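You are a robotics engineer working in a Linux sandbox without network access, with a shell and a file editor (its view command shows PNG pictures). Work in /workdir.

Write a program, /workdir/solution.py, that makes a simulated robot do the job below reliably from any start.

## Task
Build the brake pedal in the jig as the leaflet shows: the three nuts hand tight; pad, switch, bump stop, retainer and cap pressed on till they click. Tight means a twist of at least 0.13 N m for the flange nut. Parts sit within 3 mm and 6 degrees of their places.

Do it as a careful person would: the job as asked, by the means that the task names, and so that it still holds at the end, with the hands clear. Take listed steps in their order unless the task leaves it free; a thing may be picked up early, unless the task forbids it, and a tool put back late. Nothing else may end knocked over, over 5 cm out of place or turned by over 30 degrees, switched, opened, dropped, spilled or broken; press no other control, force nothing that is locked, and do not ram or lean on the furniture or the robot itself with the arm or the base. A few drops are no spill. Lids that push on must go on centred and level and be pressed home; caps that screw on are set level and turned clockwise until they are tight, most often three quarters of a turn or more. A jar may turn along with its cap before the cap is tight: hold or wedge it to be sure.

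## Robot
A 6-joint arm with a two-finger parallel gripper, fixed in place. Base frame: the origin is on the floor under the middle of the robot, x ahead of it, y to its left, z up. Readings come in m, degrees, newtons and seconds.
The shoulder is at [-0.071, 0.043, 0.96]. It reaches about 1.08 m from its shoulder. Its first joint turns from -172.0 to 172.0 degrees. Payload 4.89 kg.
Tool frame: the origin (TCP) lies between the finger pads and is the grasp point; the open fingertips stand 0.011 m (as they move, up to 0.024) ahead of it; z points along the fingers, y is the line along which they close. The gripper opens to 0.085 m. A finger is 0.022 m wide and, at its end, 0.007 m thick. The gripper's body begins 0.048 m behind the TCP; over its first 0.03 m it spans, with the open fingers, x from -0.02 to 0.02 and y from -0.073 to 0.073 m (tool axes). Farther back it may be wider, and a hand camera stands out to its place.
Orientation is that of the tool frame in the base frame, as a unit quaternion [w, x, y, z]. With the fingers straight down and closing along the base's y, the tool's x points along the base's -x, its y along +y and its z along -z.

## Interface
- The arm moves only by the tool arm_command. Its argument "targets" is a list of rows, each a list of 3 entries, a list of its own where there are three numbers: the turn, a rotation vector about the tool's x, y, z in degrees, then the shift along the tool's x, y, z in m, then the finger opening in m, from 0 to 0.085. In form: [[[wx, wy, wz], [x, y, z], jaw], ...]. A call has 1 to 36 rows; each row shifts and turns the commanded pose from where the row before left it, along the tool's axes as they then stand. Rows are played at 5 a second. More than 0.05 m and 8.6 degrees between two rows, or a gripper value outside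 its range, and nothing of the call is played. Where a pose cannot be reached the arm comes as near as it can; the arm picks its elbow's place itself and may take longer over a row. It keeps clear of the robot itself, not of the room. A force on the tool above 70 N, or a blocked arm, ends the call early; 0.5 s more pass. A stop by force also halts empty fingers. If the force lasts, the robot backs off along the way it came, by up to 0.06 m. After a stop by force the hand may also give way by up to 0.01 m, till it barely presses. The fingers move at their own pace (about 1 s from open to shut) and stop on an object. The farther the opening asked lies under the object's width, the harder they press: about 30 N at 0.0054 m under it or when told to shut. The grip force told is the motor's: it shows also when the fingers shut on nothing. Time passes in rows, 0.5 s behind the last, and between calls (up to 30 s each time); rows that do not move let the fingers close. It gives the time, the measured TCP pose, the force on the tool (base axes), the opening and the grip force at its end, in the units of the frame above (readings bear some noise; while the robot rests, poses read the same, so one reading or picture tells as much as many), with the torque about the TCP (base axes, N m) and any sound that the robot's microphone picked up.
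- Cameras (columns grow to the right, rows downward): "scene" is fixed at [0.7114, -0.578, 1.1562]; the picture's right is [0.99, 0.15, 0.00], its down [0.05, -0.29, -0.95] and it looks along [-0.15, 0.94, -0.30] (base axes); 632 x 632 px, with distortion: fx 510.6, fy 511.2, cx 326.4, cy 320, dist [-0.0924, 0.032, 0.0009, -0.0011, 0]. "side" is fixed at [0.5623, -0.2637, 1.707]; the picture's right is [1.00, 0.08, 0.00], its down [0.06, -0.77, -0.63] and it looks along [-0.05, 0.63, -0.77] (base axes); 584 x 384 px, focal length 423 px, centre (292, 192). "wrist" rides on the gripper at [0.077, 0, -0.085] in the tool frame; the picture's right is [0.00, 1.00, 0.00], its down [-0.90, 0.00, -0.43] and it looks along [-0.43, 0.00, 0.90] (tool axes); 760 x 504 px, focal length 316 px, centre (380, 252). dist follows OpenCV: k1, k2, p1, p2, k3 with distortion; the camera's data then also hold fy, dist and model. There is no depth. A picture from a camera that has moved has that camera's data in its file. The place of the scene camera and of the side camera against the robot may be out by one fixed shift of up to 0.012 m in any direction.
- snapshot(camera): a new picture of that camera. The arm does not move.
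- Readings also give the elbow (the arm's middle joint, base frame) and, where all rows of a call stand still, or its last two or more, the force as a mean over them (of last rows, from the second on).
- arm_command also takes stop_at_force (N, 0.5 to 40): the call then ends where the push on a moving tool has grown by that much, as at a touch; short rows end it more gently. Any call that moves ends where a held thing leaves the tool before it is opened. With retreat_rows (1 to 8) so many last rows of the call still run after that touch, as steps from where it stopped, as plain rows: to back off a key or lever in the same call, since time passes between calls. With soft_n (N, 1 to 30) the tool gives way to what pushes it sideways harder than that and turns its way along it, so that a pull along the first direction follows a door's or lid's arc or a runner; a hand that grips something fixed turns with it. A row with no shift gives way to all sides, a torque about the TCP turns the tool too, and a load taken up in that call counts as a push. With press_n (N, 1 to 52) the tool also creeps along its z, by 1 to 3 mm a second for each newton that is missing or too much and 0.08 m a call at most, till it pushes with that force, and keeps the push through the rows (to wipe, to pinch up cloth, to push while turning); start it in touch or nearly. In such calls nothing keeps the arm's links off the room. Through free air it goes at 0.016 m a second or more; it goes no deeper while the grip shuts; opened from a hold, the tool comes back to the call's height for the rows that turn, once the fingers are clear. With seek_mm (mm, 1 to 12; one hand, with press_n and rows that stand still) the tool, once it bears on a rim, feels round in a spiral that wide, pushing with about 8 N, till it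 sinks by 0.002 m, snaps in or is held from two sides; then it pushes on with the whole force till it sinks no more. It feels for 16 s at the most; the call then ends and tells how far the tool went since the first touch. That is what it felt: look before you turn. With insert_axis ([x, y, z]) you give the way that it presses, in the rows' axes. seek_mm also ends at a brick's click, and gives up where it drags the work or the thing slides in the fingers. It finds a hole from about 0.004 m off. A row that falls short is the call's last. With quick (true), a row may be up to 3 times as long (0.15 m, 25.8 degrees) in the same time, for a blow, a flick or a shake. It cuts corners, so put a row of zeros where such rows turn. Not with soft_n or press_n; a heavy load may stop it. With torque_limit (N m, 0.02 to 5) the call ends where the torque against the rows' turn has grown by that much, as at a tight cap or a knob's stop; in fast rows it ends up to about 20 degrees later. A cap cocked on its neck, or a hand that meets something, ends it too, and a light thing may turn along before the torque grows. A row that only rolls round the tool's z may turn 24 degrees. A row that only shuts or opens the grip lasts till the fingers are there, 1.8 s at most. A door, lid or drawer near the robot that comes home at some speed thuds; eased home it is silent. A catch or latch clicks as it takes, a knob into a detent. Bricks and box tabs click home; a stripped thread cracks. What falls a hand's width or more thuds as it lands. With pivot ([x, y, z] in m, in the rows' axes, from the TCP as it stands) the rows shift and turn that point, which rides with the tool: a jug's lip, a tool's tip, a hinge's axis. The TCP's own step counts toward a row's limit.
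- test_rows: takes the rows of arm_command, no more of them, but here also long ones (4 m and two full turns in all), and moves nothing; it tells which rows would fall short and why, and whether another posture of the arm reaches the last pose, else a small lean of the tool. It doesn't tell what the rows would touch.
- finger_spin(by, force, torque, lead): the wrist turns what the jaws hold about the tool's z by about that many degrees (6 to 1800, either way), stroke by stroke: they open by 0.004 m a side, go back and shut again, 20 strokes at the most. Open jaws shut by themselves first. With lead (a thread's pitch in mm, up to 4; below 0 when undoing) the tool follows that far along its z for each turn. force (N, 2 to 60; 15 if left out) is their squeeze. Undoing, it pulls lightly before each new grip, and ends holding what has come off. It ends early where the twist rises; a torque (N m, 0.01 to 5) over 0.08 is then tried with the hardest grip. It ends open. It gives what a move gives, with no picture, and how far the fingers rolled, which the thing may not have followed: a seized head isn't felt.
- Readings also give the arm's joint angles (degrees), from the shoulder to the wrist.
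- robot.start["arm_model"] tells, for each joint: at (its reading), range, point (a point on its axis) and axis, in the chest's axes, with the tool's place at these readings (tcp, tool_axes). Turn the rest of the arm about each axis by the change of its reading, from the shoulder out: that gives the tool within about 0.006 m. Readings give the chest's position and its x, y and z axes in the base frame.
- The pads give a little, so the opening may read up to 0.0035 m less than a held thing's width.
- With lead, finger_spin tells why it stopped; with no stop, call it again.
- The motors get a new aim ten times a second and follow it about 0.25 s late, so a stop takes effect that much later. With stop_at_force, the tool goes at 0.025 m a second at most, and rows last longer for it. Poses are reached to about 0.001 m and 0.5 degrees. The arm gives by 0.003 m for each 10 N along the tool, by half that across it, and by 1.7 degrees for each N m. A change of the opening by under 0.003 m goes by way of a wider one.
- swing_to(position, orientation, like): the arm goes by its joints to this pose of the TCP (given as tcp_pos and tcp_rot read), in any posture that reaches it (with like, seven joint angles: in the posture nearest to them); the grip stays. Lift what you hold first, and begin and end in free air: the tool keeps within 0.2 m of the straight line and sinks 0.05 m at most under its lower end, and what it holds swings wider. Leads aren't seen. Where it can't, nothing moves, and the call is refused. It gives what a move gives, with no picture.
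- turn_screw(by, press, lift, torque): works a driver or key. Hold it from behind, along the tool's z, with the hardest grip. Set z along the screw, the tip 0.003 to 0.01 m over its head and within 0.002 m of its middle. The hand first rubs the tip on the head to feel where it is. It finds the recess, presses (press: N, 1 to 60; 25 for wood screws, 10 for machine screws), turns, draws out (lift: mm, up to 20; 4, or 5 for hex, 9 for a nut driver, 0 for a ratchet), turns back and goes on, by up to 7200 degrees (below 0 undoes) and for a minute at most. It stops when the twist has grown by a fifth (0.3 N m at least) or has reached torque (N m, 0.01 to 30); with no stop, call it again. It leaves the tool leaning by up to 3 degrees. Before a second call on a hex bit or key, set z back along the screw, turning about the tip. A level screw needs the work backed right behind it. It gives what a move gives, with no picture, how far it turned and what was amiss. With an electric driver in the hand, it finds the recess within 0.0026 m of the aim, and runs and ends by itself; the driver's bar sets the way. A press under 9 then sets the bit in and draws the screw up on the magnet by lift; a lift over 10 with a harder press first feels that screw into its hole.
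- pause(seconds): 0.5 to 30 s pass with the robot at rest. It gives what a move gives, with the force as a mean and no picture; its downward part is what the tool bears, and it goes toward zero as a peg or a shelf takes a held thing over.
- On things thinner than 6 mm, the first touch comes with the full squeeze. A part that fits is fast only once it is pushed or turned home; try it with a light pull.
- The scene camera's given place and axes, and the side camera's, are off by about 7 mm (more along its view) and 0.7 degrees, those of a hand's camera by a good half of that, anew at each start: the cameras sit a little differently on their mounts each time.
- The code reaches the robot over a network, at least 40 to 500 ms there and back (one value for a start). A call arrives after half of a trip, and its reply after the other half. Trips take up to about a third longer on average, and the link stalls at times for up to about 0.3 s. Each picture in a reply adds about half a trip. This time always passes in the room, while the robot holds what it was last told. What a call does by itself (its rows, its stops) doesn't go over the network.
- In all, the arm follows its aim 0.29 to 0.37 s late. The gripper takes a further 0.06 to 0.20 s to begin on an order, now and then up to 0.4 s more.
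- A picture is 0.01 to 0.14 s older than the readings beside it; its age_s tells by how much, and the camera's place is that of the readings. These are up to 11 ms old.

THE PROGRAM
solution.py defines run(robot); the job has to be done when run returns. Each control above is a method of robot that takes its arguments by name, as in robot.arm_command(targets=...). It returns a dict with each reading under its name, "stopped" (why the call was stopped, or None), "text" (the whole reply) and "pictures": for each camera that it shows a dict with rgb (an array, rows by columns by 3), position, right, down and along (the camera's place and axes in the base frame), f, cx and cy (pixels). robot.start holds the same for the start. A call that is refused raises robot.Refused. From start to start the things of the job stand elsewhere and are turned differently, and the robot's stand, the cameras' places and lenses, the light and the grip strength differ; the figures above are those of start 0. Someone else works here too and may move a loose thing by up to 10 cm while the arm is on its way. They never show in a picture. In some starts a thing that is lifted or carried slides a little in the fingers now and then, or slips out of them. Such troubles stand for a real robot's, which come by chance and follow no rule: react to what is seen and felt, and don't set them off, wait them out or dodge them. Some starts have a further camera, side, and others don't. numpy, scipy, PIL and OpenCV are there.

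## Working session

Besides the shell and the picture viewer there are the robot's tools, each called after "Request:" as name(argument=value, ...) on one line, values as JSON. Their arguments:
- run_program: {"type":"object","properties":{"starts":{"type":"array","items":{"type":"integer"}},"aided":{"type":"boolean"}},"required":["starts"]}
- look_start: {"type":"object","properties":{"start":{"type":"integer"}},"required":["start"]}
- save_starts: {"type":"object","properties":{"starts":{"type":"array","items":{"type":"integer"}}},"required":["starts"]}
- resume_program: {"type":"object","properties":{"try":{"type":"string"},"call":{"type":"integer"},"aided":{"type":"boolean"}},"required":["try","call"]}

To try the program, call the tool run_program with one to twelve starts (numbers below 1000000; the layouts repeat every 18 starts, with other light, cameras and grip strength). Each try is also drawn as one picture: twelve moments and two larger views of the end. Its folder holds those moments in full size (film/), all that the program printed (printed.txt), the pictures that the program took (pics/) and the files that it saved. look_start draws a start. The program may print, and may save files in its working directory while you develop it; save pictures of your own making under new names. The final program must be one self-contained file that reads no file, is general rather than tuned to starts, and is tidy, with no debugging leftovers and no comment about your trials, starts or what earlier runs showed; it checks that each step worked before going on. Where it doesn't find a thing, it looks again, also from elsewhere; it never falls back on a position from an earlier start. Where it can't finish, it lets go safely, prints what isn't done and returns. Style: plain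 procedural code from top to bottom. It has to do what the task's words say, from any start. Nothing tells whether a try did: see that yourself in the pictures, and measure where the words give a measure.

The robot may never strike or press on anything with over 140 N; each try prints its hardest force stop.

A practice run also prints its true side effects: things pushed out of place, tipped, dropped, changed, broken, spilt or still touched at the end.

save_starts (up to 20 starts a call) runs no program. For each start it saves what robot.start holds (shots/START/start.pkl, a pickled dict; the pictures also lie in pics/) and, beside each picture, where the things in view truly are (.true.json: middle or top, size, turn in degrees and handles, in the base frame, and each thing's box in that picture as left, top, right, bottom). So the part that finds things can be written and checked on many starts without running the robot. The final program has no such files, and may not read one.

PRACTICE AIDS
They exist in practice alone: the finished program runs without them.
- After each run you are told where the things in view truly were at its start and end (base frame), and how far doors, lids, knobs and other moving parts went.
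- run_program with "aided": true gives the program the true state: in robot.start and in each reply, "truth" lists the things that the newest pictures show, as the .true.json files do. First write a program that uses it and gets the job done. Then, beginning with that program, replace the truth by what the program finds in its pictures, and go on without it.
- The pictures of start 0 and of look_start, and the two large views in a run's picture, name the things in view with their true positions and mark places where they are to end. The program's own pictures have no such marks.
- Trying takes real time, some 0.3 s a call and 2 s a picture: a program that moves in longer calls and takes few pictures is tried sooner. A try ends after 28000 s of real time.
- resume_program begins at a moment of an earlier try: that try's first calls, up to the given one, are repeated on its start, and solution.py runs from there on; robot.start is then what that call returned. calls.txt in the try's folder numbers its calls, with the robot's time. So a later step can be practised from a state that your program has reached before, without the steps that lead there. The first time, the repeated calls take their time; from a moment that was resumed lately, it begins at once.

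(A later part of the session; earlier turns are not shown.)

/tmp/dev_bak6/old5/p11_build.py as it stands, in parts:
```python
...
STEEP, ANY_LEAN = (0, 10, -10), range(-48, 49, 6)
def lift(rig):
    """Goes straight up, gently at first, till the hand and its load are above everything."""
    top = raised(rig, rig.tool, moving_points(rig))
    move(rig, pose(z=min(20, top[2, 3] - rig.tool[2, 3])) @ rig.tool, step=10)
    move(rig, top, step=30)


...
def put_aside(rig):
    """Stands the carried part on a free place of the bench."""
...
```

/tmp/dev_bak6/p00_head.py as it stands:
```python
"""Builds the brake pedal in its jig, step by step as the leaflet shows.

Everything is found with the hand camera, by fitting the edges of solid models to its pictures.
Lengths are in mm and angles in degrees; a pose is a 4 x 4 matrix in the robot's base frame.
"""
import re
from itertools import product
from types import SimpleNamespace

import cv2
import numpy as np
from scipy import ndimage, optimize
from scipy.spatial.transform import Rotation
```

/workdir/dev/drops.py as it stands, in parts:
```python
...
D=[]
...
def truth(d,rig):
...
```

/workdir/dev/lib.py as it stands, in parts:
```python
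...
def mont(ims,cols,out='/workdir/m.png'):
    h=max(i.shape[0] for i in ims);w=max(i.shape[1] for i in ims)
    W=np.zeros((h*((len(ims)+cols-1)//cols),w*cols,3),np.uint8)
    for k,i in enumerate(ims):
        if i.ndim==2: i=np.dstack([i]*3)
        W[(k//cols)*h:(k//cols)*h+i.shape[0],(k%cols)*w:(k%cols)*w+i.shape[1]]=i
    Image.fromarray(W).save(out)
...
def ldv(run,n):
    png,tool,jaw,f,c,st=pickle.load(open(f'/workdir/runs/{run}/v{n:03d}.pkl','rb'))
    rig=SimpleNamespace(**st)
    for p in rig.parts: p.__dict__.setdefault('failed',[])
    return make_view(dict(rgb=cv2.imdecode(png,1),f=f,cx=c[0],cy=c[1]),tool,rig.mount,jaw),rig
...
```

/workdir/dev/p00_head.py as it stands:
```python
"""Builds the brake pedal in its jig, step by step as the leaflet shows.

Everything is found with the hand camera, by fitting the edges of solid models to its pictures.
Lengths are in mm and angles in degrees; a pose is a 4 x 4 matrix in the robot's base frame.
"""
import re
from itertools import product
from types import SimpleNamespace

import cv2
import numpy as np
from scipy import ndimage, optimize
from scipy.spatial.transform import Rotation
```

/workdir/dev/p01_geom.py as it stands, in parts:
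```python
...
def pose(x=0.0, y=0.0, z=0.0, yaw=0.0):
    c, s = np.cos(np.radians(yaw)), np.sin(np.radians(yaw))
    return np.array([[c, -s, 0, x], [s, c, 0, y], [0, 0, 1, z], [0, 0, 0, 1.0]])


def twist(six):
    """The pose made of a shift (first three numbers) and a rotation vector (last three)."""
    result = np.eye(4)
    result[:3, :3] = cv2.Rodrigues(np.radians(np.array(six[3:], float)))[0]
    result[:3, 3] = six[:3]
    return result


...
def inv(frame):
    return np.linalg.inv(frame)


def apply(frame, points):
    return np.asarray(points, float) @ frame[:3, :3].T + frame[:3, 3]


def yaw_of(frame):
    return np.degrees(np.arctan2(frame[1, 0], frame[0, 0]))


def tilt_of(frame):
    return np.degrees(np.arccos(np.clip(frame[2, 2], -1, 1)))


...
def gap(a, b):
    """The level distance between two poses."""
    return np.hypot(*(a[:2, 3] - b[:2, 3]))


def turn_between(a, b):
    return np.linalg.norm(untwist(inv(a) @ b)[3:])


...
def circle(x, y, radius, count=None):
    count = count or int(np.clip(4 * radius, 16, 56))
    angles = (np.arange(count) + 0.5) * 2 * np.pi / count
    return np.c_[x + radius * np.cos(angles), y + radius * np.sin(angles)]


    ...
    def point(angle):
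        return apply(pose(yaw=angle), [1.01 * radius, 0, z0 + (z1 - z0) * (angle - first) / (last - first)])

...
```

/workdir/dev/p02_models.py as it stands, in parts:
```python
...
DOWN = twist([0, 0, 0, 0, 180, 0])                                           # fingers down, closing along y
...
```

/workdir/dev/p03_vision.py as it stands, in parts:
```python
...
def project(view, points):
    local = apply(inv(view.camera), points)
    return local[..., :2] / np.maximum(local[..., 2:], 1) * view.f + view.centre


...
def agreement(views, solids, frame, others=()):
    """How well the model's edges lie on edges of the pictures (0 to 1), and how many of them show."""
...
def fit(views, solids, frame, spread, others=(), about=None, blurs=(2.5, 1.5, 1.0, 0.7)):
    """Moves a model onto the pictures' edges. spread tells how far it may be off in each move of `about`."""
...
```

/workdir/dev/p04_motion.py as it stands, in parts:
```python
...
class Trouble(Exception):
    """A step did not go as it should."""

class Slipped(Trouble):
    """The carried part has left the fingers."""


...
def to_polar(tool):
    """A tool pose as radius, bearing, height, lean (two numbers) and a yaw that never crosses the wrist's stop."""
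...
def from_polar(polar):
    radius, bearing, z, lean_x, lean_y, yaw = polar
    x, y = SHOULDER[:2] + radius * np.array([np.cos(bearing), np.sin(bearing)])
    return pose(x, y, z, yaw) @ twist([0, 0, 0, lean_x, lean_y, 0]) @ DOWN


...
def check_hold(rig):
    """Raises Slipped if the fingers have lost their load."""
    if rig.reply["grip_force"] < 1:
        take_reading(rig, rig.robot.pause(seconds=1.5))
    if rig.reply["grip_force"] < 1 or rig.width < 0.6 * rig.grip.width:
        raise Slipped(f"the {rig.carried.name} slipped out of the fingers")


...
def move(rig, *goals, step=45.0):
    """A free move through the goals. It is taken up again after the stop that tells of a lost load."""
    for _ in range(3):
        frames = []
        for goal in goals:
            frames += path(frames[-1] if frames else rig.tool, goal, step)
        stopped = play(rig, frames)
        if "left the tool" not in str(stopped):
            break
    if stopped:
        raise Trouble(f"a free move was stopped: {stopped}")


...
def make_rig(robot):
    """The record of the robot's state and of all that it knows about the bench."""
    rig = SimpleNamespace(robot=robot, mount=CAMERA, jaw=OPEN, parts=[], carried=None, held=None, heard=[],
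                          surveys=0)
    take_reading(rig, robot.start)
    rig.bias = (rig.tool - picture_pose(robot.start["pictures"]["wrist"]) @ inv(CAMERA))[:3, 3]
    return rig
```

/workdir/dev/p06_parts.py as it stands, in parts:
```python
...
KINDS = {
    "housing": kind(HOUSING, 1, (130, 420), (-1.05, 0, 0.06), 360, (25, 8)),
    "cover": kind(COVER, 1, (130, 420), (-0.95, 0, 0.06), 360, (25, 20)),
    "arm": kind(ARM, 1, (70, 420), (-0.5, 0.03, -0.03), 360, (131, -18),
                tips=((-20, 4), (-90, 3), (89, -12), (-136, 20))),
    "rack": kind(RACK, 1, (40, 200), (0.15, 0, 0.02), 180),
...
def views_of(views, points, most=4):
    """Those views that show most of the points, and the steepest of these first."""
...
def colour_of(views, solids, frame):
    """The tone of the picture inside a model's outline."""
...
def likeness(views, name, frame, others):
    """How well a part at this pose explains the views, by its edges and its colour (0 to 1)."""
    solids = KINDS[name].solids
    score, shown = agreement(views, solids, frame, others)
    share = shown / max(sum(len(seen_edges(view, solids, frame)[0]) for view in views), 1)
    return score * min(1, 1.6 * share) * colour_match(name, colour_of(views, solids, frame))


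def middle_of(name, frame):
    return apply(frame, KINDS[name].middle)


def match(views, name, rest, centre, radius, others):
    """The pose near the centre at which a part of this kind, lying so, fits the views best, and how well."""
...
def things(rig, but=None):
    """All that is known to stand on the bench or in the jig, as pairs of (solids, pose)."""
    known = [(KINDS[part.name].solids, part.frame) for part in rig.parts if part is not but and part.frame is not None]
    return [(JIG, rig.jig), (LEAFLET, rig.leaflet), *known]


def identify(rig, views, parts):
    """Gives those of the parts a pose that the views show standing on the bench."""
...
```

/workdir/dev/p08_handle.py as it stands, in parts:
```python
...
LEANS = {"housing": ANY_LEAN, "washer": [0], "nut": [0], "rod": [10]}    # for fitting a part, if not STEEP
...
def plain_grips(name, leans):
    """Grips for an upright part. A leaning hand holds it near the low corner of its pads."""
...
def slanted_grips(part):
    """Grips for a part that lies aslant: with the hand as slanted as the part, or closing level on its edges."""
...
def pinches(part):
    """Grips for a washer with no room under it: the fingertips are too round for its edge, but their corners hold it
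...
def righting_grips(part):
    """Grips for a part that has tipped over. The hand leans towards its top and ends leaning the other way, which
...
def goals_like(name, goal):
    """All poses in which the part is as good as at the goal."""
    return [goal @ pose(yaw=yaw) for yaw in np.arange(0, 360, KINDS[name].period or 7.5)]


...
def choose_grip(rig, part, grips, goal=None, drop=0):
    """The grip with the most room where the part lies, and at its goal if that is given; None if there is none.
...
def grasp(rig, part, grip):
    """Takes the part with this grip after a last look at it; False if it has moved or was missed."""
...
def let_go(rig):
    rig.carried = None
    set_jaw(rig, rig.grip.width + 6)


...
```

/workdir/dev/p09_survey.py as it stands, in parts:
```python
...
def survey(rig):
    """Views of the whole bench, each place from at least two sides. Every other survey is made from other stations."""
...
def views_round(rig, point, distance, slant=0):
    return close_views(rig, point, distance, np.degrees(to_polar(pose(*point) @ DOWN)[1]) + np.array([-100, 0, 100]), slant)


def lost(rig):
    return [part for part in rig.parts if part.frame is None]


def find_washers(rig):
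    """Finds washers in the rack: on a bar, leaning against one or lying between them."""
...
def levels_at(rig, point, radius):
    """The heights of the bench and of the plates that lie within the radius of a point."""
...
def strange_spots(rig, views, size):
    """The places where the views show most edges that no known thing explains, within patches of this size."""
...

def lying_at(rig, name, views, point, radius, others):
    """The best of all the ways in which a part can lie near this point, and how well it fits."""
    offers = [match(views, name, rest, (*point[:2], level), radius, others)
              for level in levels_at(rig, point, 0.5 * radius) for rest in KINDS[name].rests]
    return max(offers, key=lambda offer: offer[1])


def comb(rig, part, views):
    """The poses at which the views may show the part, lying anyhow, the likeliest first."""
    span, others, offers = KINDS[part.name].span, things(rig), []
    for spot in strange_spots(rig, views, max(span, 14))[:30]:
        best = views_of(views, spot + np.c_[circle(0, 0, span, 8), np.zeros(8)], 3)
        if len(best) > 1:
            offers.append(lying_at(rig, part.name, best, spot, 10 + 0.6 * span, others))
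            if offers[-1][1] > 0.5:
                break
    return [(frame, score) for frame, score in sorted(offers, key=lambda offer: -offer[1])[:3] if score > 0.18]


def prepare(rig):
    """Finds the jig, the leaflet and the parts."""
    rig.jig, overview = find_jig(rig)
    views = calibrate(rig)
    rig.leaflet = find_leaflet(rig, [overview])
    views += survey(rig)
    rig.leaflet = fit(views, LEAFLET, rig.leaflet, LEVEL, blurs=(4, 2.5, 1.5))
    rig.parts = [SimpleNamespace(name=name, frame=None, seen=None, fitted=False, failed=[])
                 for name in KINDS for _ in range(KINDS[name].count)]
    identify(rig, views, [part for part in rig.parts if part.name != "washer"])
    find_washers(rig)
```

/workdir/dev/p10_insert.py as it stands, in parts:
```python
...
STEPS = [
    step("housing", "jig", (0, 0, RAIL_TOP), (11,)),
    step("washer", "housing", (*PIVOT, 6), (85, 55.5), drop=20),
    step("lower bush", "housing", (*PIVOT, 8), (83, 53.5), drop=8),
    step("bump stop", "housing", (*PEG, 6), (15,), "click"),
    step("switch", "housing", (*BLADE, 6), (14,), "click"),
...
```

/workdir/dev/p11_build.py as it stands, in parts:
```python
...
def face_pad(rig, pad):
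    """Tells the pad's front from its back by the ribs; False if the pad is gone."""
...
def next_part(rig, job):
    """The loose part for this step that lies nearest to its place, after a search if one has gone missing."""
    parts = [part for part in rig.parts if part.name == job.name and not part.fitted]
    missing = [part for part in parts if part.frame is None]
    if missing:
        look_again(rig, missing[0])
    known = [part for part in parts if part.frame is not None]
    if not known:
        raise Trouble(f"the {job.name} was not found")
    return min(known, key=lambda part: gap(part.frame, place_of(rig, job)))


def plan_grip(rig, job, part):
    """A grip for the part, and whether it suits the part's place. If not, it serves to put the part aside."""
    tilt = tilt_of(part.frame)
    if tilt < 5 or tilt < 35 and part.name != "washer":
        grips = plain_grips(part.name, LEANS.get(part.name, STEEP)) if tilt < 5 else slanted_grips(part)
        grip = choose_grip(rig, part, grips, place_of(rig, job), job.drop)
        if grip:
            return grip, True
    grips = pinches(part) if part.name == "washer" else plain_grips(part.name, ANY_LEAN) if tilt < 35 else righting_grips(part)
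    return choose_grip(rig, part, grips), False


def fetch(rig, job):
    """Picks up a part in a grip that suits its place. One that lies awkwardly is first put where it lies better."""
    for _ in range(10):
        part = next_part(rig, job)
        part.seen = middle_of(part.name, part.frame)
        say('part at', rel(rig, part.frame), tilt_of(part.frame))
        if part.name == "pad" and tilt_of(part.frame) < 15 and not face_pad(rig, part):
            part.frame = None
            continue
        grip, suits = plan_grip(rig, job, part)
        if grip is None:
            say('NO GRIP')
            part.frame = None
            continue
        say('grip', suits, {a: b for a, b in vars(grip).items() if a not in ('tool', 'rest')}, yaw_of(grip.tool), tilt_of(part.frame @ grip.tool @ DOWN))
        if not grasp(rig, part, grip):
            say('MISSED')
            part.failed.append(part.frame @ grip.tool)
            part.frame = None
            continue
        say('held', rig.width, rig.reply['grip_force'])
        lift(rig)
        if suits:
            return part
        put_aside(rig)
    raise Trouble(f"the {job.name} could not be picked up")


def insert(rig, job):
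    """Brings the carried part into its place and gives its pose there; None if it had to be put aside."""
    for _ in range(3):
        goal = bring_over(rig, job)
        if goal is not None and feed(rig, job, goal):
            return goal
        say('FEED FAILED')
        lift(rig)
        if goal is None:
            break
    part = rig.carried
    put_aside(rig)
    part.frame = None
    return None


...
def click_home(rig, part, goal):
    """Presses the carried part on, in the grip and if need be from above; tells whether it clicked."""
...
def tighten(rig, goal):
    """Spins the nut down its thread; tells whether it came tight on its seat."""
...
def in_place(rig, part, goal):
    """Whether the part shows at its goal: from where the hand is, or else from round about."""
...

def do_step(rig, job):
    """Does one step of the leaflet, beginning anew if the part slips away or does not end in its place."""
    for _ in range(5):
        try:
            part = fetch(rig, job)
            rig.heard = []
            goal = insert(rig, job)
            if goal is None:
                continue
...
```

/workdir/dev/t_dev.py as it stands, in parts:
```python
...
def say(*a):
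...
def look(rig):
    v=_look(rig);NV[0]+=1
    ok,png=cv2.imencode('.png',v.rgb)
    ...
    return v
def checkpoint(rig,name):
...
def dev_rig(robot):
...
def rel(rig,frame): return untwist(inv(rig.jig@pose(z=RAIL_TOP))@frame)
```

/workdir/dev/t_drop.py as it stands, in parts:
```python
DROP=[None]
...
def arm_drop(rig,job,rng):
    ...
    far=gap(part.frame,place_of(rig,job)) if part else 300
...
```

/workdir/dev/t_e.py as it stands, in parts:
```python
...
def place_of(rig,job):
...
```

```bash
cd /workdir/dev; cat > e16.py <<'E'
from drops import *
for i,d in sorted(enumerate(D),key=lambda e:e[1].k):
    v,rig=ldv(d.run,d.ns[0]);p,seen=truth(d,rig)
    if p is None: print(i,d.name,'?',end=' | ');continue
    q=apply(inv(rig.jig),p)
    print(i,d.name[:6],f'd{np.hypot(*(p-seen)[:2]):.0f} ({q[0]:.0f},{q[1]:.0f},{q[2]:.0f}) t{d.tilt:.0f}',end=' | ')
E
python e16.py; python drops.py >/dev/null
```

```text
9 washer d37 (312,-74,1) t180 | 22 washer d1 (418,-151,13) t0 | 34 washer d104 (339,-36,12) t90 | 60 washer d24 (340,-161,5) t0 | 73 washer d45 (457,-156,1) t0 | 6 lower  d1 (371,-102,8) t0 | 32 lower  d13 (460,-106,8) t0 | 57 lower  d44 (175,11,20) t0 | 70 lower  d47 (346,89,14) t34 | 7 bump s d41 (261,-113,14) t0 | 20 bump s d33 (450,95,8) t90 | 58 bump s d1 (397,-24,14) t0 | 71 bump s d98 (481,-14,14) t0 | 96 bump s d19 (394,71,14) t180 | 4 switch d155 (591,-25,10) t90 | 18 switch d0 (343,119,15) t0 | 30 switch d42 (474,80,10) t90 | 55 switch d43 (322,140,10) t90 | 82 switch d153 (496,284,15) t0 | 94 switch d21 (335,36,15) t0 | 0 arm d132 (92,-106,23) t21 | 13 arm d132 (88,-150,23) t21 | 25 arm d124 (114,-154,17) t92 | 50 arm d133 (80,-98,23) t21 | 64 arm d131 (106,-112,23) t21 | 77 arm d134 (37,-159,23) t0 | 89 arm d152 (97,-119,14) t137 | 10 upper  d29 (92,-17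,36) t0 | 23 upper  d67 (418,-27,8) t0 | 35 upper  d4 (411,-16,8) t180 | 44 upper  d39 (368,-8,8) t180 | 61 upper  d2 (410,-77,8) t180 | 74 upper  d1 (383,-22,8) t180 | 84 upper  d51 (237,-5,20) t180 | 98 upper  d131 (447,-33,8) t0 | 2 rod d11 (-184,-130,9) t10 | 15 rod d67 (-247,-149,5) t179 | 27 rod d42 (-162,-166,7) t90 | 39 rod d17 (-104,-43,5) t1 | 52 rod d48 (-241,-173,5) t179 | 66 rod d29 (-201,-122,5) t1 | 79 rod d16 (-315,-173,5) t1 | 91 rod d58 (-272,-88,5) t1 | 12 sleeve d1 (574,-149,8) t0 | 37 sleeve d58 (426,-48,9) t90 | 46 sleeve d198 (294,-216,8) t180 | 63 sleeve d165 (440,-90,8) t0 | 76 sleeve d52 (291,102,8) t0 | 86 sleeve d1 (433,-27,8) t0 | 99 sleeve d30 (471,-103,8) t0 | 11 retain d1 (302,-177,6) t0 | 24 retain d1 (311,-3,6) t0 | 36 retain d1 (300,-144,6) t0 | 45 retain d3 (432,-80,6) t0 | 62 retain d3 (345,-102,6) t0 | 75 retain d13 (435,-98,9) t88 | 85 retain d3 (219,160,6) t0 | 5 spacer d1 (490,-174,28) t0 | 19 spacer d74 (483,-7,8) t90 | 31 spacer d29 (468,237,8) t90 | 42 spacer d53 (219,182,8) t90 | 56 spacer d39 (490,-148,8) t90 | 69 spacer d74 (296,13,20) t90 | 83 spacer d49 (223,52,40) t0 | 95 spacer d1 (189,134,28) t0 | 48 spacer d28 (455,32,28) t0 | 88 spacer d32 (289,170,8) t90 | 101 spacer d41 (235,-6,40) t0 | 16 spring d84 (437,122,6) t180 | 28 spring d28 (318,125,32) t90 | 40 spring d41 (306,-3,19) t0 | 53 spring d126 (177,146,7) t0 | 67 spring d76 (435,-60,6) t180 | 80 spring d57 (433,92,5) t153 | 92 spring d121 (337,171,27) t90 | 1 cover d28 (-191,-77,11) t0 | 14 cover d50 (-213,-23,11) t0 | 26 cover d39 (-171,-60,11) t0 | 38 cover d34 (-232,-63,11) t0 | 51 cover d33 (-290,-78,11) t0 | 65 cover d44 (-158,64,11) t0 | 78 cover d29 (-248,-18,11) t0 | 90 cover d104 (-172,71,11) t0 | 8 nut ? | 21 nut ? | 33 nut ? | 43 nut ? | 59 nut ? | 72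 nut ? | 97 nut ? | 49 nut ? | 3 pad d158 (571,154,8) t90 | 17 pad d72 (281,203,8) t90 | 29 pad d96 (441,180,8) t90 | 41 pad d2 (525,50,25) t0 | 54 pad d50 (400,30,34) t90 | 68 pad d56 (247,98,25) t0 | 81 pad d136 (406,211,25) t180 | 93 pad d1 (638,-94,25) t0 | 47 cap ? | 87 cap ? | 100 cap ? | 
```

View /workdir/m.png

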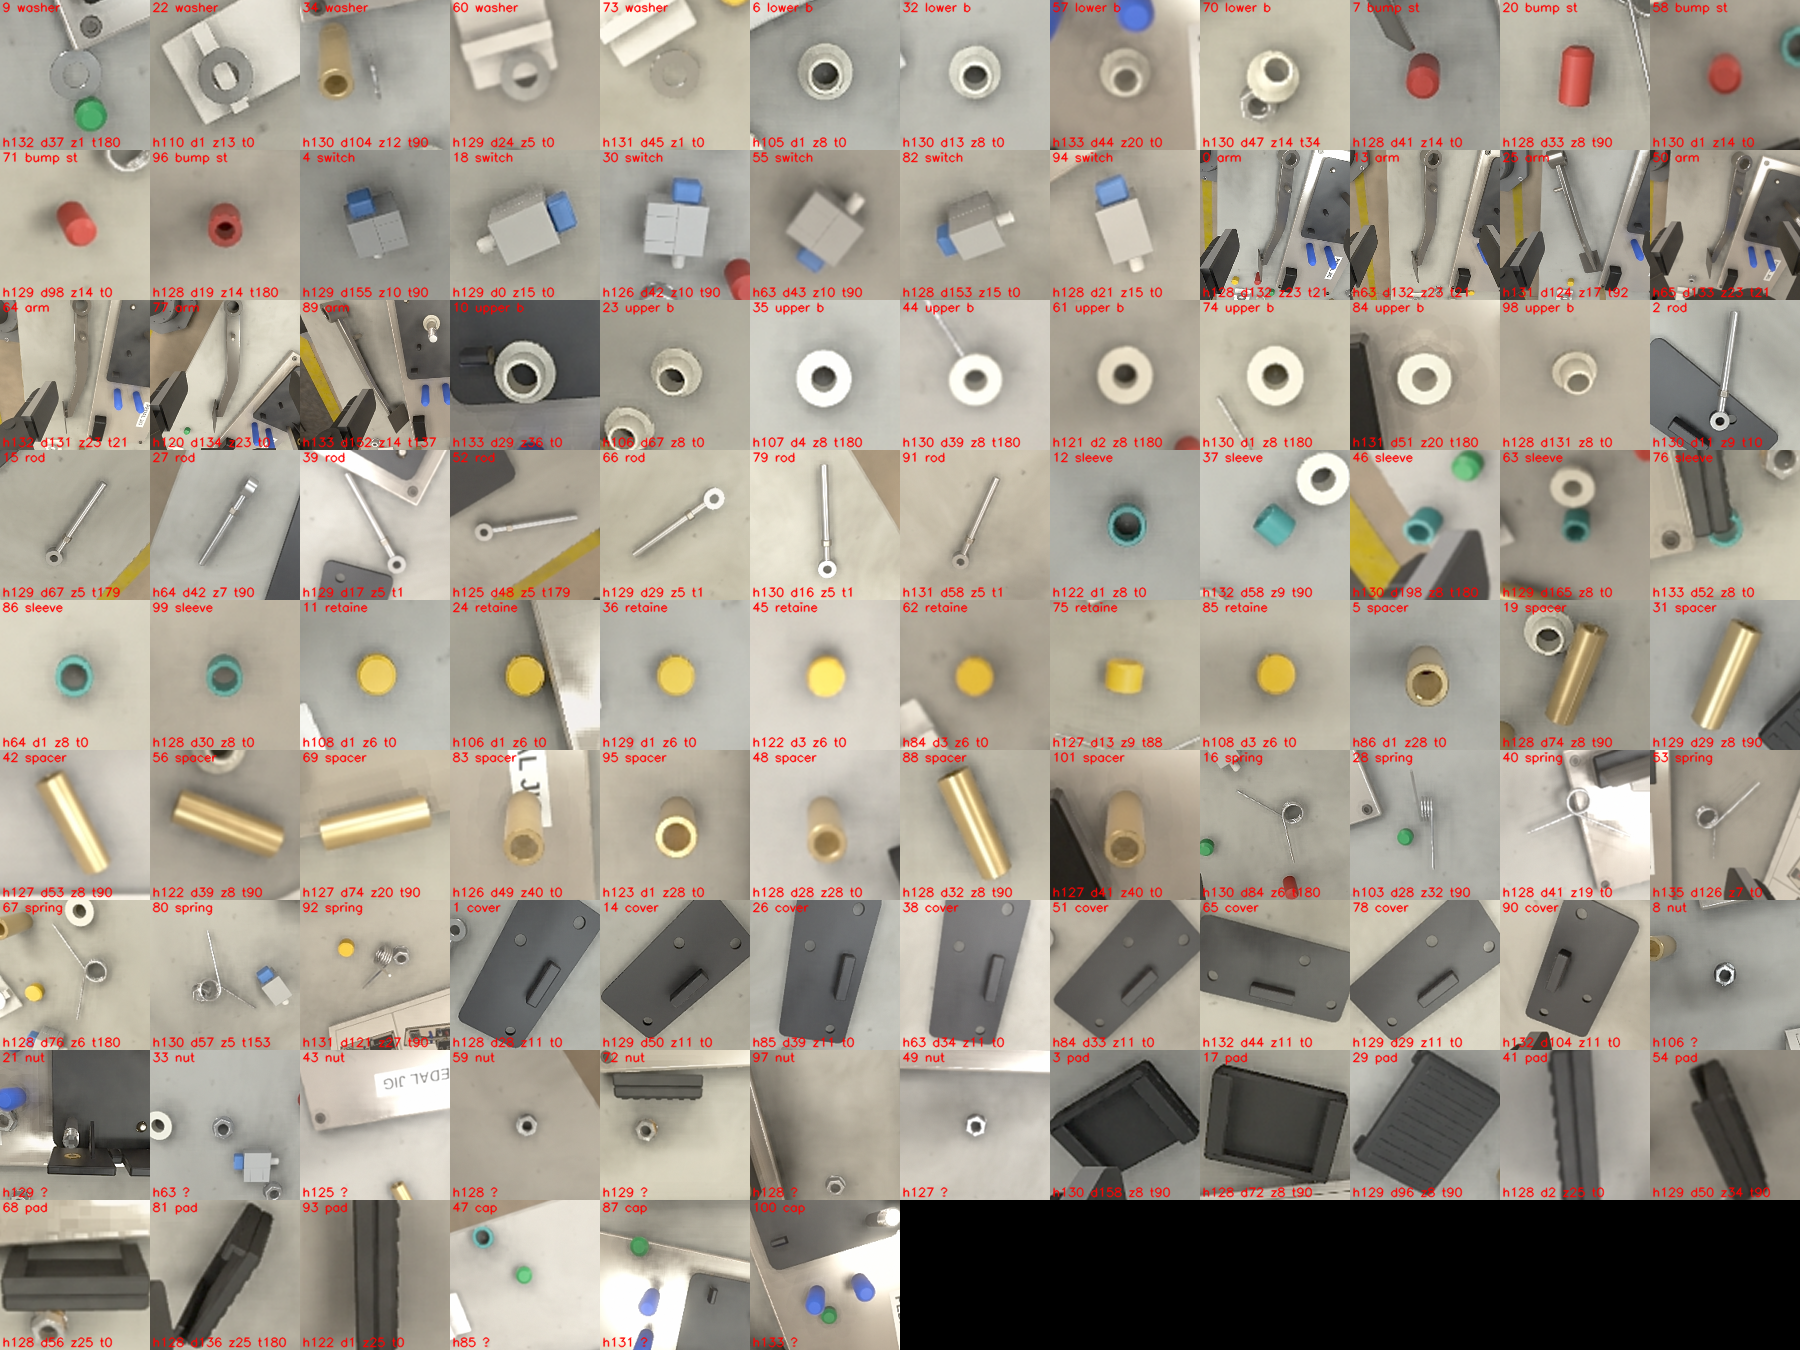

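```bash
cd /workdir/dev; python - <<'E'
s=open('p09_survey.py').read()
a=s.index('def comb(');b=s.index('def prepare(')
new='''def aslant(views, name, frame, others):
    """The pose near this one that fits best if the part may lean on something, and how well it fits."""
    best = (frame, 0.0)
    for turn in (15, 15, 8):
        about = pose(*middle_of(name, best[0]))
        moves = [np.zeros(6), np.eye(6)[2] * 5] + [np.r_[0, 0, 2, *tip, 0] for tip in circle(0, 0, turn, 6)]
        for start in [about @ twist(each) @ inv(about) @ best[0] for each in moves]:
            frame = fit(views, KINDS[name].solids, start, (10, 10, 10, 15, 15, 15), others, about, (3.5, 2.5, 1.5, 1.0, 0.7))
            best = max(best, (frame, likeness(views, name, frame, others)), key=lambda offer: offer[1])
    return best


def comb(rig, part, views):
    """Places at which the views may show the part, lying anyhow: clear ones at once, then the likeliest of the rest."""
    span, others, offers = KINDS[part.name].span, things(rig), []
    spots = strange_spots(rig, views, max(span, 14))[:40]
    if part.seen is not None:
        spots = spots[np.argsort(np.arange(len(spots)) + np.hypot(*(spots - part.seen)[:, :2].T) / 12)]
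    for spot in spots:
        best = views_of(views, spot + np.c_[circle(0, 0, span, 8), np.zeros(8)], 3)
        if len(best) > 1:
            frame, score = lying_at(rig, part.name, best, spot, 10 + 0.6 * span, others)
            if score > 0.45:
                yield frame
            elif score > 0.15:
                offers.append((frame, score))
    yield from [frame for frame, _ in sorted(offers, key=lambda offer: -offer[1])[:3]]


def examine(rig, part, guess):
    """Looks closely at what may be the part; gives the pose in which it lies there, and how well that fits."""
    centre, others, span = middle_of(part.name, guess), things(rig), KINDS[part.name].span
    views = views_round(rig, centre, 150 + span, 15)
    best = lying_at(rig, part.name, views, centre, 8 + 0.1 * span, others)
    say('examined', part.name, rel(rig, best[0]), tilt_of(best[0]), best[1])
    if 0.1 < best[1] < 0.7:
        frame, score = aslant(views, part.name, best[0], others)
        say('  aslant', rel(rig, frame), tilt_of(frame), score)
        if score > best[1] + 0.07:
            best = frame, score
    return best if len(views) > 1 else (guess, 0.0)


def look_again(rig, part):
    """Looks for a part that is not where it was: round its last place first, then all over the bench."""
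    offers = [(None, 0.0)]
    for search in range(0 if part.seen is not None else 1, 3):
        if part.name == "washer":
            find_washers(rig)
        if part.frame is not None:
            return
        views = survey(rig) if search else views_round(rig, np.r_[part.seen[:2], rig.jig[2, 3]], 260)
        if search:
            identify(rig, views, [other for other in lost(rig) if other.name not in (part.name, "washer")])
        for guess in islice(comb(rig, part, views), 6):
            if all(frame is None or gap(frame, guess) > 3 for frame, _ in offers):
                offers.append(examine(rig, part, guess))
            if offers[-1][1] > 0.5:
                break
        frame, score = max(offers, key=lambda offer: offer[1])
        if score > 0.4 - 0.05 * search:
            part.frame = frame
            return


'''
s=s[:a]+new+s[b:]
open('p09_survey.py','w').write(s)
h=open('p00_head.py').read().replace('from itertools import product','from itertools import islice, product')
open('p00_head.py','w').write(h)
E
cat > e15.py <<'E'
from drops import *
import multiprocessing as mp
def one(i):
    d=D[i];V=[ldv(d.run,n) for n in d.ns];rig=V[0][1];views=[v for v,_ in V];p,seen=truth(d,rig)
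    part=[q for q in rig.parts if q.name==d.name and q.frame is None][-1]
    t=time.time();txt='';ok=False
    def mid(f):
        P=KINDS[d.name].points;return apply(f,(P.min(0)+P.max(0))/2)
    for k,f in enumerate(islice(comb(rig,part,views),6)):
        s=likeness(views,d.name,f,things(rig));e=-1 if p is None else np.linalg.norm(mid(f)-p)
        txt+=f'({s:.2f} t{tilt_of(f):.0f} z{mid(f)[2]-740:.0f} e{e:.0f})'
        if e<15:
            ok=True
            f,s=aslant(views,d.name,f,things(rig));e=-1 if p is None else np.linalg.norm(mid(f)-p)
            txt+=f'[{s:.2f} t{tilt_of(f):.0f} z{mid(f)[2]-740:.0f} e{e:.0f}]'
            break
    return f"{'?? ' if p is None else 'ok ' if ok else 'BAD'} {i} {d.name} t{d.tilt} {txt} {time.time()-t:.0f}s"
if __name__=='__main__':
    cv2.setNumThreads(1)
    I=[int(a) for a in sys.argv[1:]] or range(len(D))
    with mp.Pool(2) as P:
        for r in P.imap(one,I): print(r,flush=True)
E
OMP_NUM_THREADS=1 nohup python e15.py > /tmp/e15.txt 2>&1 &
sleep 60; cat /tmp/e15.txt
```

```text
ok  0 arm t21.0 (0.68 t20 z23 e0)[0.68 t21 z22 e1] 30s
ok  1 cover t0.0 (0.79 t0 z10 e1)[0.80 t1 z10 e1] 7s
ok  2 rod t10.0 (0.46 t0 z6 e3)[0.57 t11 z7 e2] 5s
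ok  3 pad t90.0 (0.56 t90 z8 e1)[0.54 t90 z8 e1] 10s
ok  4 switch t90.0 (0.62 t90 z10 e1)[0.62 t92 z9 e1] 5s
ok  5 spacer t0.0 (0.72 t0 z28 e1)[0.72 t0 z27 e1] 2s
ok  6 lower bush t0.0 (0.78 t0 z8 e1)[0.81 t0 z6 e2] 3s
ok  7 bump stop t0.0 (0.88 t0 z14 e1)[0.88 t0 z13 e1] 2s
??  8 nut tNone (0.67 t0 z6 e-1)[0.67 t1 z5 e-1] 3s
ok  9 washer t180.0 (0.61 t0 z1 e66)(0.78 t0 z1 e0)[0.78 t1 z1 e0] 2s
BAD 10 upper bush t0.0 (0.37 t67 z22 e110)(0.39 t67 z22 e131)(0.39 t67 z10 e111) 14s
ok  11 retainer t0.0 (0.71 t0 z7 e1)[0.73 t2 z6 e0] 2s
ok  12 sleeve t0.0 (0.81 t0 z8 e1)[0.83 t0 z6 e2] 2s
ok  13 arm t21.0 (0.71 t20 z23 e1)[0.72 t21 z22 e1] 15s
ok  14 cover t0.0 (0.75 t0 z10 e1)[0.77 t1 z11 e1] 7s
```

```bash
cd /workdir/dev; python - <<'E'
s=open('p09_survey.py').read()
a=s.index('    best = lying_at(rig, part.name, views, centre, 8 + 0.1 * span');b=s.index('def look_again(')
s=s[:a]+'''    best = lying_at(rig, part.name, views, centre, 8 + 0.1 * span, others)
    say('examined', part.name, rel(rig, best[0]), tilt_of(best[0]), best[1])
    if best[1] < 0.7:
        frame, score = aslant(views, part.name, best[0] if best[1] > 0.3 else guess, others)
        say('  aslant', rel(rig, frame), tilt_of(frame), score)
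        if score > best[1] + 0.07:
            best = frame, score
    return best if len(views) > 1 else (guess, 0.0)


'''+s[b:]
s=s.replace('''def look_again(rig, part):
    """Looks for a part that is not where it was: round its last place first, then all over the bench."""
    offers = [(None, 0.0)]
''','''def look_again(rig, part, goal):
    """Looks for a part that is not where it was: round its last place first, then all over the bench."""
    offers = [(None, 0.0)]
    if part.seen is not None and np.hypot(*(part.seen - middle_of(part.name, goal))[:2]) < 15:
        offers.append(examine(rig, part, pose(z=3) @ goal))
''')
open('p09_survey.py','w').write(s)

s=open('p11_build.py').read()
s=s.replace("look_again(rig, missing[0])","look_again(rig, missing[0], place_of(rig, job))")
a=s.index('def do_step(');
s=s[:a]+'''def make_fast(rig, job, part, goal):
    """Finishes the step with the part on its seat and takes the hand away; tells whether the part is fast."""
    if job.finish == "click":
        return click_home(rig, part, goal)
    if job.finish == "screw":
        return tighten(rig, goal)
    let_go(rig)
    lift(rig)
    return True


def free_hand(rig):
    """Gets the hand empty and above the work after a mishap."""
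    try:
        lift(rig)
        if rig.carried:
            put_aside(rig)
    except Slipped:
        part = rig.carried
        part.seen = middle_of(part.name, rig.tool @ rig.held)
        say('SLIPPED', part.name, rel(rig, rig.tool))
        let_go(rig)
        lift(rig)
        checkpoint(rig, f'slip{NCALL[0]}')


def do_step(rig, job):
    """Does one step of the leaflet, beginning anew if the part slips away or does not end in its place."""
    for _ in range(7):
        try:
            part = fetch(rig, job)
            if job.finish == "rest" and lies_at(part, place_of(rig, job)):
                part.fitted = True
                return
            rig.heard = []
            goal = insert(rig, job)
            if goal is None:
                continue
            fast = make_fast(rig, job, part, goal)
        except Mishap:
            say(traceback.format_exc()[-300:])
            free_hand(rig)
            continue
        part.frame = place_of(rig, job) if job.base == "arm" else goal
        if in_place(rig, part, goal) and fast:
            part.fitted = True
            return
        if job.finish == "screw":
            break
        part.seen, part.frame = middle_of(part.name, goal), None
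    raise Trouble(f"the {job.name} could not be fitted")


def withdraw(rig):
    """Puts down what the hand still holds and takes the hand well clear of the work."""
    free_hand(rig)
    polar = to_polar(rig.tool)
    move(rig, pose(z=40) @ rig.tool, from_polar([480, polar[1], 1120, 0, 0, polar[5]]))
'''
open('p11_build.py','w').write(s)
E
cat /tmp/e15.txt | tail -n +16
```

```text
ok  15 rod t179.0 (0.55 t0 z6 e1)[0.50 t5 z1 e4] 6s
ok  16 spring t180.0 (0.45 t90 z25 e324)(0.44 t0 z6 e5)[0.46 t4 z6 e5] 22s
ok  17 pad t90.0 (0.59 t90 z8 e2)[0.61 t74 z7 e1] 7s
ok  18 switch t0.0 (0.69 t0 z15 e0)[0.70 t1 z15 e0] 5s
ok  19 spacer t90.0 (0.81 t90 z8 e1)[0.82 t91 z8 e0] 2s
ok  20 bump stop t90.0 (0.77 t90 z8 e1)[0.78 t92 z8 e1] 2s
??  21 nut tNone (0.56 t0 z18 e-1)[0.59 t5 z19 e-1] 3s
BAD 22 washer t0.0 (0.48 t90 z13 e23)(0.49 t90 z13 e40)(0.48 t90 z13 e25)(0.45 t90 z13 e42)(0.41 t90 z13 e51)(0.36 t90 z13 e241) 7s
ok  23 upper bush t0.0 (0.70 t180 z8 e0)[0.71 t180 z9 e1] 3s
ok  24 retainer t0.0 (0.65 t0 z6 e1)[0.68 t2 z9 e3] 3s
ok  25 arm t92.0 (0.55 t90 z18 e1)[0.63 t92 z17 e1] 13s
ok  26 cover t0.0 (0.81 t0 z10 e1)[0.81 t0 z10 e1] 8s
ok  27 rod t90.0 (0.44 t90 z7 e3)[0.47 t73 z6 e4] 8s
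```

```bash
cd /workdir/dev; python - <<'E'
s=open('p09_survey.py').read()
a=s.index('def lying_at(');b=s.index('def aslant(')
s=s[:a]+'''def lying_at(rig, name, views, point, radius, others):
    """The best of the ways in which a part can lie near this point, and how well it fits. Tall ones count for less."""
    heights = np.array([middle_of(name, lying)[2] for lying, _ in KINDS[name].rests])
    offers = []
    for level in levels_at(rig, point, 0.5 * radius):
        for rest, odds in zip(KINDS[name].rests, (heights.min() / heights) ** 0.1):
            frame, score = match(views, name, rest, (*point[:2], level), radius, others)
            offers.append((frame, score * odds))
    return max(offers, key=lambda offer: offer[1])


'''+s[b:]
s=s.replace('''        if score > best[1] + 0.07:
            best = frame, score''','''        if score > likeness(views, part.name, best[0], others) + 0.07:
            best = frame, score - 0.05''')
open('p09_survey.py','w').write(s)

s=open('p11_build.py').read()
a=s.index('def plan_grip(');b=s.index('def insert(')
s=s[:a]+'''def plan_grip(rig, job, part):
    """A grip for the part, and whether it suits the part's place. If not, it serves to put the part aside."""
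    tilt = tilt_of(part.frame)
    if tilt < 5 or tilt < 35 and part.name != "washer":
        grips = plain_grips(part.name, LEANS.get(part.name, STEEP)) if tilt < 5 else slanted_grips(part)
        grip = choose_grip(rig, part, grips, place_of(rig, job), job.drop)
        if grip:
            return grip, True
    grip = None
    if tilt < 45:
        grip = choose_grip(rig, part, pinches(part) if part.name == "washer" else plain_grips(part.name, ANY_LEAN))
    return grip or choose_grip(rig, part, righting_grips(part)), False


def fetch(rig, job, part):
    """Picks up a part in a grip that suits its place. False if it was missed, or lay awkwardly and was put down anew."""
    part.seen = middle_of(part.name, part.frame)
    say('part at', rel(rig, part.frame), tilt_of(part.frame))
    grip = None
    if part.name != "pad" or tilt_of(part.frame) > 15 or face_pad(rig, part):
        grip, suits = plan_grip(rig, job, part)
    if grip is None:
        say('NO GRIP')
        part.frame = None
        return False
    say('grip', suits, {a: b for a, b in vars(grip).items() if a not in ('tool', 'rest')}, yaw_of(grip.tool), tilt_of(part.frame @ grip.tool @ DOWN))
    if not grasp(rig, part, grip):
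        say('MISSED')
        part.failed.append(part.frame @ grip.tool)
        part.frame = None
        return False
    say('held', rig.width, rig.reply['grip_force'])
    lift(rig)
    if not suits:
        put_aside(rig)
    return suits


'''+s[b:]
a=s.index('def do_step(');b=s.index('def withdraw(')
s=s[:a]+'''def lies_at(part, goal):
    return any(np.linalg.norm((part.frame - like)[:3, 3]) < 2.5 and turn_between(part.frame, like) < 5
               for like in goals_like(part.name, goal))


def try_step(rig, job):
    """One attempt at a step of the leaflet; tells whether the part is now in its place and fast."""
    part, goal, fast = next_part(rig, job), place_of(rig, job), True
    if job.finish != "rest" or not lies_at(part, goal):
        if not fetch(rig, job, part):
            return False
        rig.heard = []
        goal = insert(rig, job)
        if goal is None:
            return False
        fast = make_fast(rig, job, part, goal)
    part.frame = place_of(rig, job) if job.base == "arm" else goal
    part.fitted = fast and in_place(rig, part, goal)
    if not part.fitted:
        if job.finish == "screw":
            raise Trouble("a nut did not come tight on its seat")
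        part.seen, part.frame = middle_of(part.name, goal), None
    return part.fitted


def do_step(rig, job):
    """Does one step, beginning anew if the part is missed, slips away or does not end in its place."""
    for _ in range(14):
        try:
            if try_step(rig, job):
                return
        except Mishap:
            say('MISHAP', traceback.format_exc()[-300:])
            free_hand(rig)
    raise Trouble(f"the {job.name} could not be fitted")


'''+s[b:]
s=s.replace('''    try:
        lift(rig)
        if rig.carried:
            put_aside(rig)
    except Slipped:''','''    try:
        if rig.carried:
            check_hold(rig)
        lift(rig)
        if rig.carried:
            put_aside(rig)
    except Slipped:''')
open('p11_build.py','w').write(s)

s=open('p04_motion.py').read()
s=s.replace('''class Slipped(Trouble):
''','''class Mishap(Trouble):
    """A move was cut short; the step can be begun anew."""


class Slipped(Mishap):
''').replace('raise Trouble(f"a free move was stopped','raise Mishap(f"a free move was stopped')
open('p04_motion.py','w').write(s)
E
cat > t_final.py <<'E'
def run(robot):
    rig, done = make_rig(robot), 0
    try:
        prepare(rig)
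        for job in STEPS:
            do_step(rig, job)
            done += 1
        print("The pedal is built.")
    except (Trouble, robot.Refused) as trouble:
        print(f"Stopped, as {trouble}. Not done: {', '.join(job.name for job in STEPS[done:])}.")
    try:
        withdraw(rig)
    except (Trouble, robot.Refused) as trouble:
        print(f"The hand may not be clear, as {trouble}.")
E
cat /tmp/e15.txt | tail -n +29
```

```text
BAD 28 spring t90.0 (0.34 t90 z25 e280)(0.33 t90 z37 e86)(0.29 t90 z25 e71) 27s
ok  29 pad t90.0 (0.59 t90 z8 e1)[0.64 t83 z10 e2] 10s
ok  30 switch t90.0 (0.65 t90 z10 e0)[0.70 t90 z9 e1] 5s
ok  31 spacer t90.0 (0.77 t90 z8 e1)[0.78 t90 z8 e0] 2s
ok  32 lower bush t0.0 (0.78 t0 z8 e0)[0.78 t0 z8 e1] 2s
??  33 nut tNone (0.64 t0 z6 e-1)[0.66 t2 z7 e-1] 2s
BAD 34 washer t90.0 (0.62 t90 z13 e314)(0.61 t90 z13 e315)(0.56 t90 z13 e75)(0.55 t90 z13 e75)(0.45 t90 z13 e290)(0.44 t0 z1 e142) 8s
ok  35 upper bush t180.0 (0.91 t0 z8 e1)[0.92 t1 z9 e1] 3s
ok  36 retainer t0.0 (0.62 t0 z6 e1)[0.66 t2 z9 e3] 2s
ok  37 sleeve t90.0 (0.67 t90 z9 e1)[0.69 t92 z9 e1] 2s
ok  38 cover t0.0 (0.74 t0 z10 e1)[0.76 t0 z9 e2] 7s
ok  39 rod t1.0 (0.49 t0 z6 e1)[0.51 t5 z4 e1] 5s
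```

```bash
cd /workdir/dev; cat > t_f.py <<'E'
def run(robot):
    global VERBOSE
    rig,resumed=dev_rig(robot)
    rng=np.random.default_rng(int(abs(sum(robot.start['tcp_pos']))*1e5))
    which=set(rng.permutation(20)[:NDROP].tolist());print('drops',sorted(which))
    try:
        if not resumed:
            prepare(rig)
            say('missing',[p.name for p in rig.parts if p.frame is None])
            checkpoint(rig,'prepared')
        VERBOSE=True
        for k in range(sum(p.fitted for p in rig.parts),LAST):
            say('=== STEP',k,STEPS[k].name)
            if k in which and not (resumed and rig.carried is None and lost(rig)): arm_drop(rig,STEPS[k],rng)
            do_step(rig,STEPS[k]);DROP[0]=None;checkpoint(rig,f'done{k}')
        withdraw(rig)
        print('ALL DONE')
    except Exception as e:
        say(traceback.format_exc());print('FAILED',sum(p.fitted for p in rig.parts),repr(e)[:150]);look(rig)
LAST=20;NDROP=8
E
sleep 400; cat /tmp/e15.txt | tail -n +41
```

```text
ok  40 spring t0.0 (0.58 t0 z18 e2)[0.60 t1 z20 e2] 13s
ok  41 pad t0.0 (0.55 t0 z24 e1)[0.58 t1 z24 e1] 8s
ok  42 spacer t90.0 (0.72 t90 z8 e1)[0.73 t90 z8 e1] 2s
??  43 nut tNone (0.60 t0 z6 e-1)[0.60 t1 z6 e-1] 12s
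ok  44 upper bush t180.0 (0.80 t0 z8 e0)[0.82 t1 z9 e1] 3s
ok  45 retainer t0.0 (0.55 t0 z6 e0)[0.59 t3 z9 e3] 2s
ok  46 sleeve t180.0 (0.80 t0 z7 e1)[0.81 t1 z7 e2] 4s
??  47 cap tNone (0.79 t0 z6 e-1)[0.80 t1 z5 e-1] 2s
ok  48 spacer t0.0 (0.72 t0 z27 e1)[0.73 t0 z28 e1] 2s
??  49 nut tNone (0.56 t0 z6 e-1)[0.58 t2 z8 e-1] 3s
ok  50 arm t21.0 (0.54 t20 z23 e0)[0.56 t20 z21 e2] 30s
ok  51 cover t0.0 (0.71 t0 z10 e1)[0.79 t2 z9 e2] 7s
ok  52 rod t179.0 (0.45 t0 z6 e3)[0.51 t5 z1 e5] 9s
BAD 53 spring t0.0 (0.31 t90 z37 e95)(0.26 t0 z6 e219) 18s
ok  54 pad t90.0 (0.55 t90 z34 e1)[0.57 t91 z33 e2] 7s
ok  55 switch t90.0 (0.59 t90 z10 e1)[0.61 t90 z8 e2] 5s
ok  56 spacer t90.0 (0.56 t90 z8 e1)[0.56 t94 z5 e3] 2s
ok  57 lower bush t0.0 (0.60 t0 z20 e1)[0.63 t1 z18 e3] 3s
ok  58 bump stop t0.0 (0.69 t0 z14 e1)[0.76 t0 z11 e3] 2s
??  59 nut tNone (0.61 t0 z6 e-1)[0.63 t4 z6 e-1] 2s
ok  60 washer t0.0 (0.48 t0 z1 e4)[0.68 t1 z2 e3] 3s
ok  61 upper bush t180.0 (0.80 t0 z8 e1)[0.82 t1 z7 e2] 2s
ok  62 retainer t0.0 (0.59 t0 z7 e1)[0.59 t2 z7 e1] 2s
ok  63 sleeve t0.0 (0.67 t0 z8 e1)[0.69 t1 z5 e3] 2s
ok  64 arm t21.0 (0.60 t20 z23 e1)[0.61 t20 z22 e1] 26s
ok  65 cover t0.0 (0.77 t0 z10 e1)[0.79 t0 z9 e2] 7s
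ok  66 rod t1.0 (0.47 t0 z6 e2)[0.49 t11 z2 e4] 4s
ok  67 spring t180.0 (0.51 t0 z6 e5)[0.51 t2 z7 e5] 10s
ok  68 pad t0.0 (0.62 t0 z24 e1)[0.65 t13 z23 e3] 12s
ok  69 spacer t90.0 (0.70 t90 z20 e1)[0.79 t89 z18 e2] 2s
ok  70 lower bush t34.0 (0.46 t180 z8 e6)[0.60 t176 z0 e15] 2s
ok  71 bump stop t0.0 (0.79 t0 z14 e1)[0.82 t1 z13 e2] 2s
??  72 nut tNone (0.60 t0 z6 e-1)[0.60 t2 z4 e-1] 2s
ok  73 washer t0.0 (0.48 t0 z1 e0)[0.49 t7 z2 e1] 2s
ok  74 upper bush t180.0 (0.84 t0 z8 e0)[0.86 t0 z7 e1] 2s
ok  75 retainer t88.0 (0.65 t90 z9 e1)[0.67 t91 z8 e1] 2s
ok  76 sleeve t0.0 (0.54 t0 z7 e1)[0.56 t2 z6 e2] 2s
ok  77 arm t0.0 (0.67 t0 z23 e0)[0.68 t0 z23 e0] 13s
ok  78 cover t0.0 (0.84 t0 z10 e1)[0.84 t1 z10 e1] 7s
ok  79 rod t1.0 (0.66 t0 z6 e1)[0.66 t0 z4 e1] 4s
ok  80 spring t153.0 (0.47 t90 z25 e199)(0.41 t0 z6 e8)[0.59 t25 z6 e5] 29s
ok  81 pad t180.0 (0.55 t180 z24 e1)[0.59 t179 z22 e3] 23s
ok  82 switch t0.0 (0.67 t0 z15 e1)[0.69 t1 z14 e1] 10s
ok  83 spacer t0.0 (0.69 t0 z39 e1)[0.74 t1 z38 e2] 2s
ok  84 upper bush t180.0 (0.85 t0 z20 e1)[0.90 t3 z19 e1] 2s
ok  85 retainer t0.0 (0.69 t0 z6 e1)[0.71 t2 z8 e2] 2s
ok  86 sleeve t0.0 (0.81 t0 z7 e1)[0.83 t0 z7 e1] 1s
??  87 cap tNone (0.78 t0 z18 e-1)[0.79 t1 z19 e-1] 2s
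ok  88 spacer t90.0 (0.83 t90 z8 e1)[0.83 t91 z8 e1] 2s
ok  89 arm t137.0 (0.66 t137 z13 e1)[0.70 t137 z12 e3] 10s
ok  90 cover t0.0 (0.77 t0 z10 e2)[0.77 t0 z10 e2] 6s
ok  91 rod t1.0 (0.53 t0 z6 e1)[0.58 t1 z2 e3] 4s
ok  92 spring t90.0 (0.56 t90 z25 e2)[0.49 t103 z23 e5] 13s
ok  93 pad t0.0 (0.59 t0 z24 e2)[0.60 t1 z24 e2] 7s
ok  94 switch t0.0 (0.73 t0 z15 e1)[0.76 t0 z13 e2] 4s
ok  95 spacer t0.0 (0.71 t0 z27 e1)[0.78 t0 z26 e2] 1s
ok  96 bump stop t180.0 (0.78 t180 z14 e1)[0.82 t180 z12 e2] 2s
??  97 nut tNone (0.56 t180 z6 e-1)[0.61 t161 z6 e-1] 2s
ok  98 upper bush t0.0 (0.68 t180 z8 e0)[0.67 t177 z7 e2] 2s
ok  99 sleeve t0.0 (0.84 t0 z7 e1)[0.86 t0 z6 e2] 1s
??  100 cap tNone (0.72 t0 z18 e-1)[0.73 t2 z17 e-1] 2s
ok  101 spacer t0.0 (0.73 t0 z39 e1)[0.79 t0 z38 e2] 2s
```

```bash
cd /workdir/dev; cat > e17.py <<'E'
from drops import *
ims=[]
for i in map(int,sys.argv[1:]):
    d=D[i];V=[ldv(d.run,n) for n in d.ns];rig=V[0][1];views=[v for v,_ in V];p,seen=truth(d,rig)
    span=KINDS[d.name].span
    spots=strange_spots(rig,views,max(span,14));o=np.hypot(*(spots[:,:2]-p[:2]).T);k=o.argmin();print(i,d.name,len(spots),k,o[k],levels_at(rig,p,10),p)
    best=views_of(views,p+np.c_[circle(0,0,span,8),np.zeros(8)],3);print(len(best))
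    for level in levels_at(rig,p,10):
      for rest in KINDS[d.name].rests:
        f,s=match(best,d.name,rest,(*p[:2],level),10+.6*span,things(rig));print(round(tilt_of(f)),s,middle_of(d.name,f)-p,agreement(best,KINDS[d.name].solids,f,things(rig)),colour_of(best,KINDS[d.name].solids,f))
    for v in views:
        im=v.rgb.copy()
        for j,u in enumerate(project(v,spots[:40])): cv2.putText(im,str(j),tuple(u.astype(int)),0,0.4,(255,0,255),1)
        ims.append(im[:,80:680])
mont(ims,3)
E
python e17.py 10 28 53
```

```text
10 upper bush 55 23 26.33913999049757 [np.float64(752.0830617159431), np.float64(768.0616194706857)] [406. 439. 776.]
3
0 0.7106193430119271 [ -0.56  -0.79 -15.92] (0.7768709342402284, 230) [-0.05  0.01 -0.04]
67 0.12802862222772637 [  2.62   5.89 -13.51] (0.26579662717181685, 174) [-0.31  0.01 -0.03]
180 0.22609742432120045 [ -0.27  -0.38 -15.92] (0.5346861676481117, 175) [-0.17  0.01 -0.04]
0 0.44640859977333186 [-0.43 -0.67  0.06] (0.5276636950037946, 325) [-0.21  0.01 -0.04]
67 0.24328079122734525 [1.35 1.1  2.46] (0.28033358447524126, 450) [-0.16  0.01 -0.05]
180 0.6964842888237196 [-0.43 -0.67  0.06] (0.7653097774397888, 573) [-0.06  0.01 -0.04]
28 spring 8 2 12.069313187416046 [np.float64(739.9881118379463)] [737. 521. 772.]
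3
0 0.1229122572503702 [ -8.08 -25.73 -26.91] (0.2332335791594527, 773) [-0.43 -0.17 -0.11]
90 0.2601613240660557 [ -5.72   2.21 -21.27] (0.2640053237780885, 736) [-0.27 -0.01  0.01]
53 spring 3 1 77.48979504444821 [np.float64(740.0851125406276)] [582. 495. 747.]
2
0 0.6499879188239954 [-22.57  -7.09  -1.81] (0.6645216845803574, 582) [-0.32 -0.01  0.03]
90 0.2239942796977845 [-21.06 -10.24   3.83] (0.22767661479386336, 535) [-0.29 -0.01  0.02]
```

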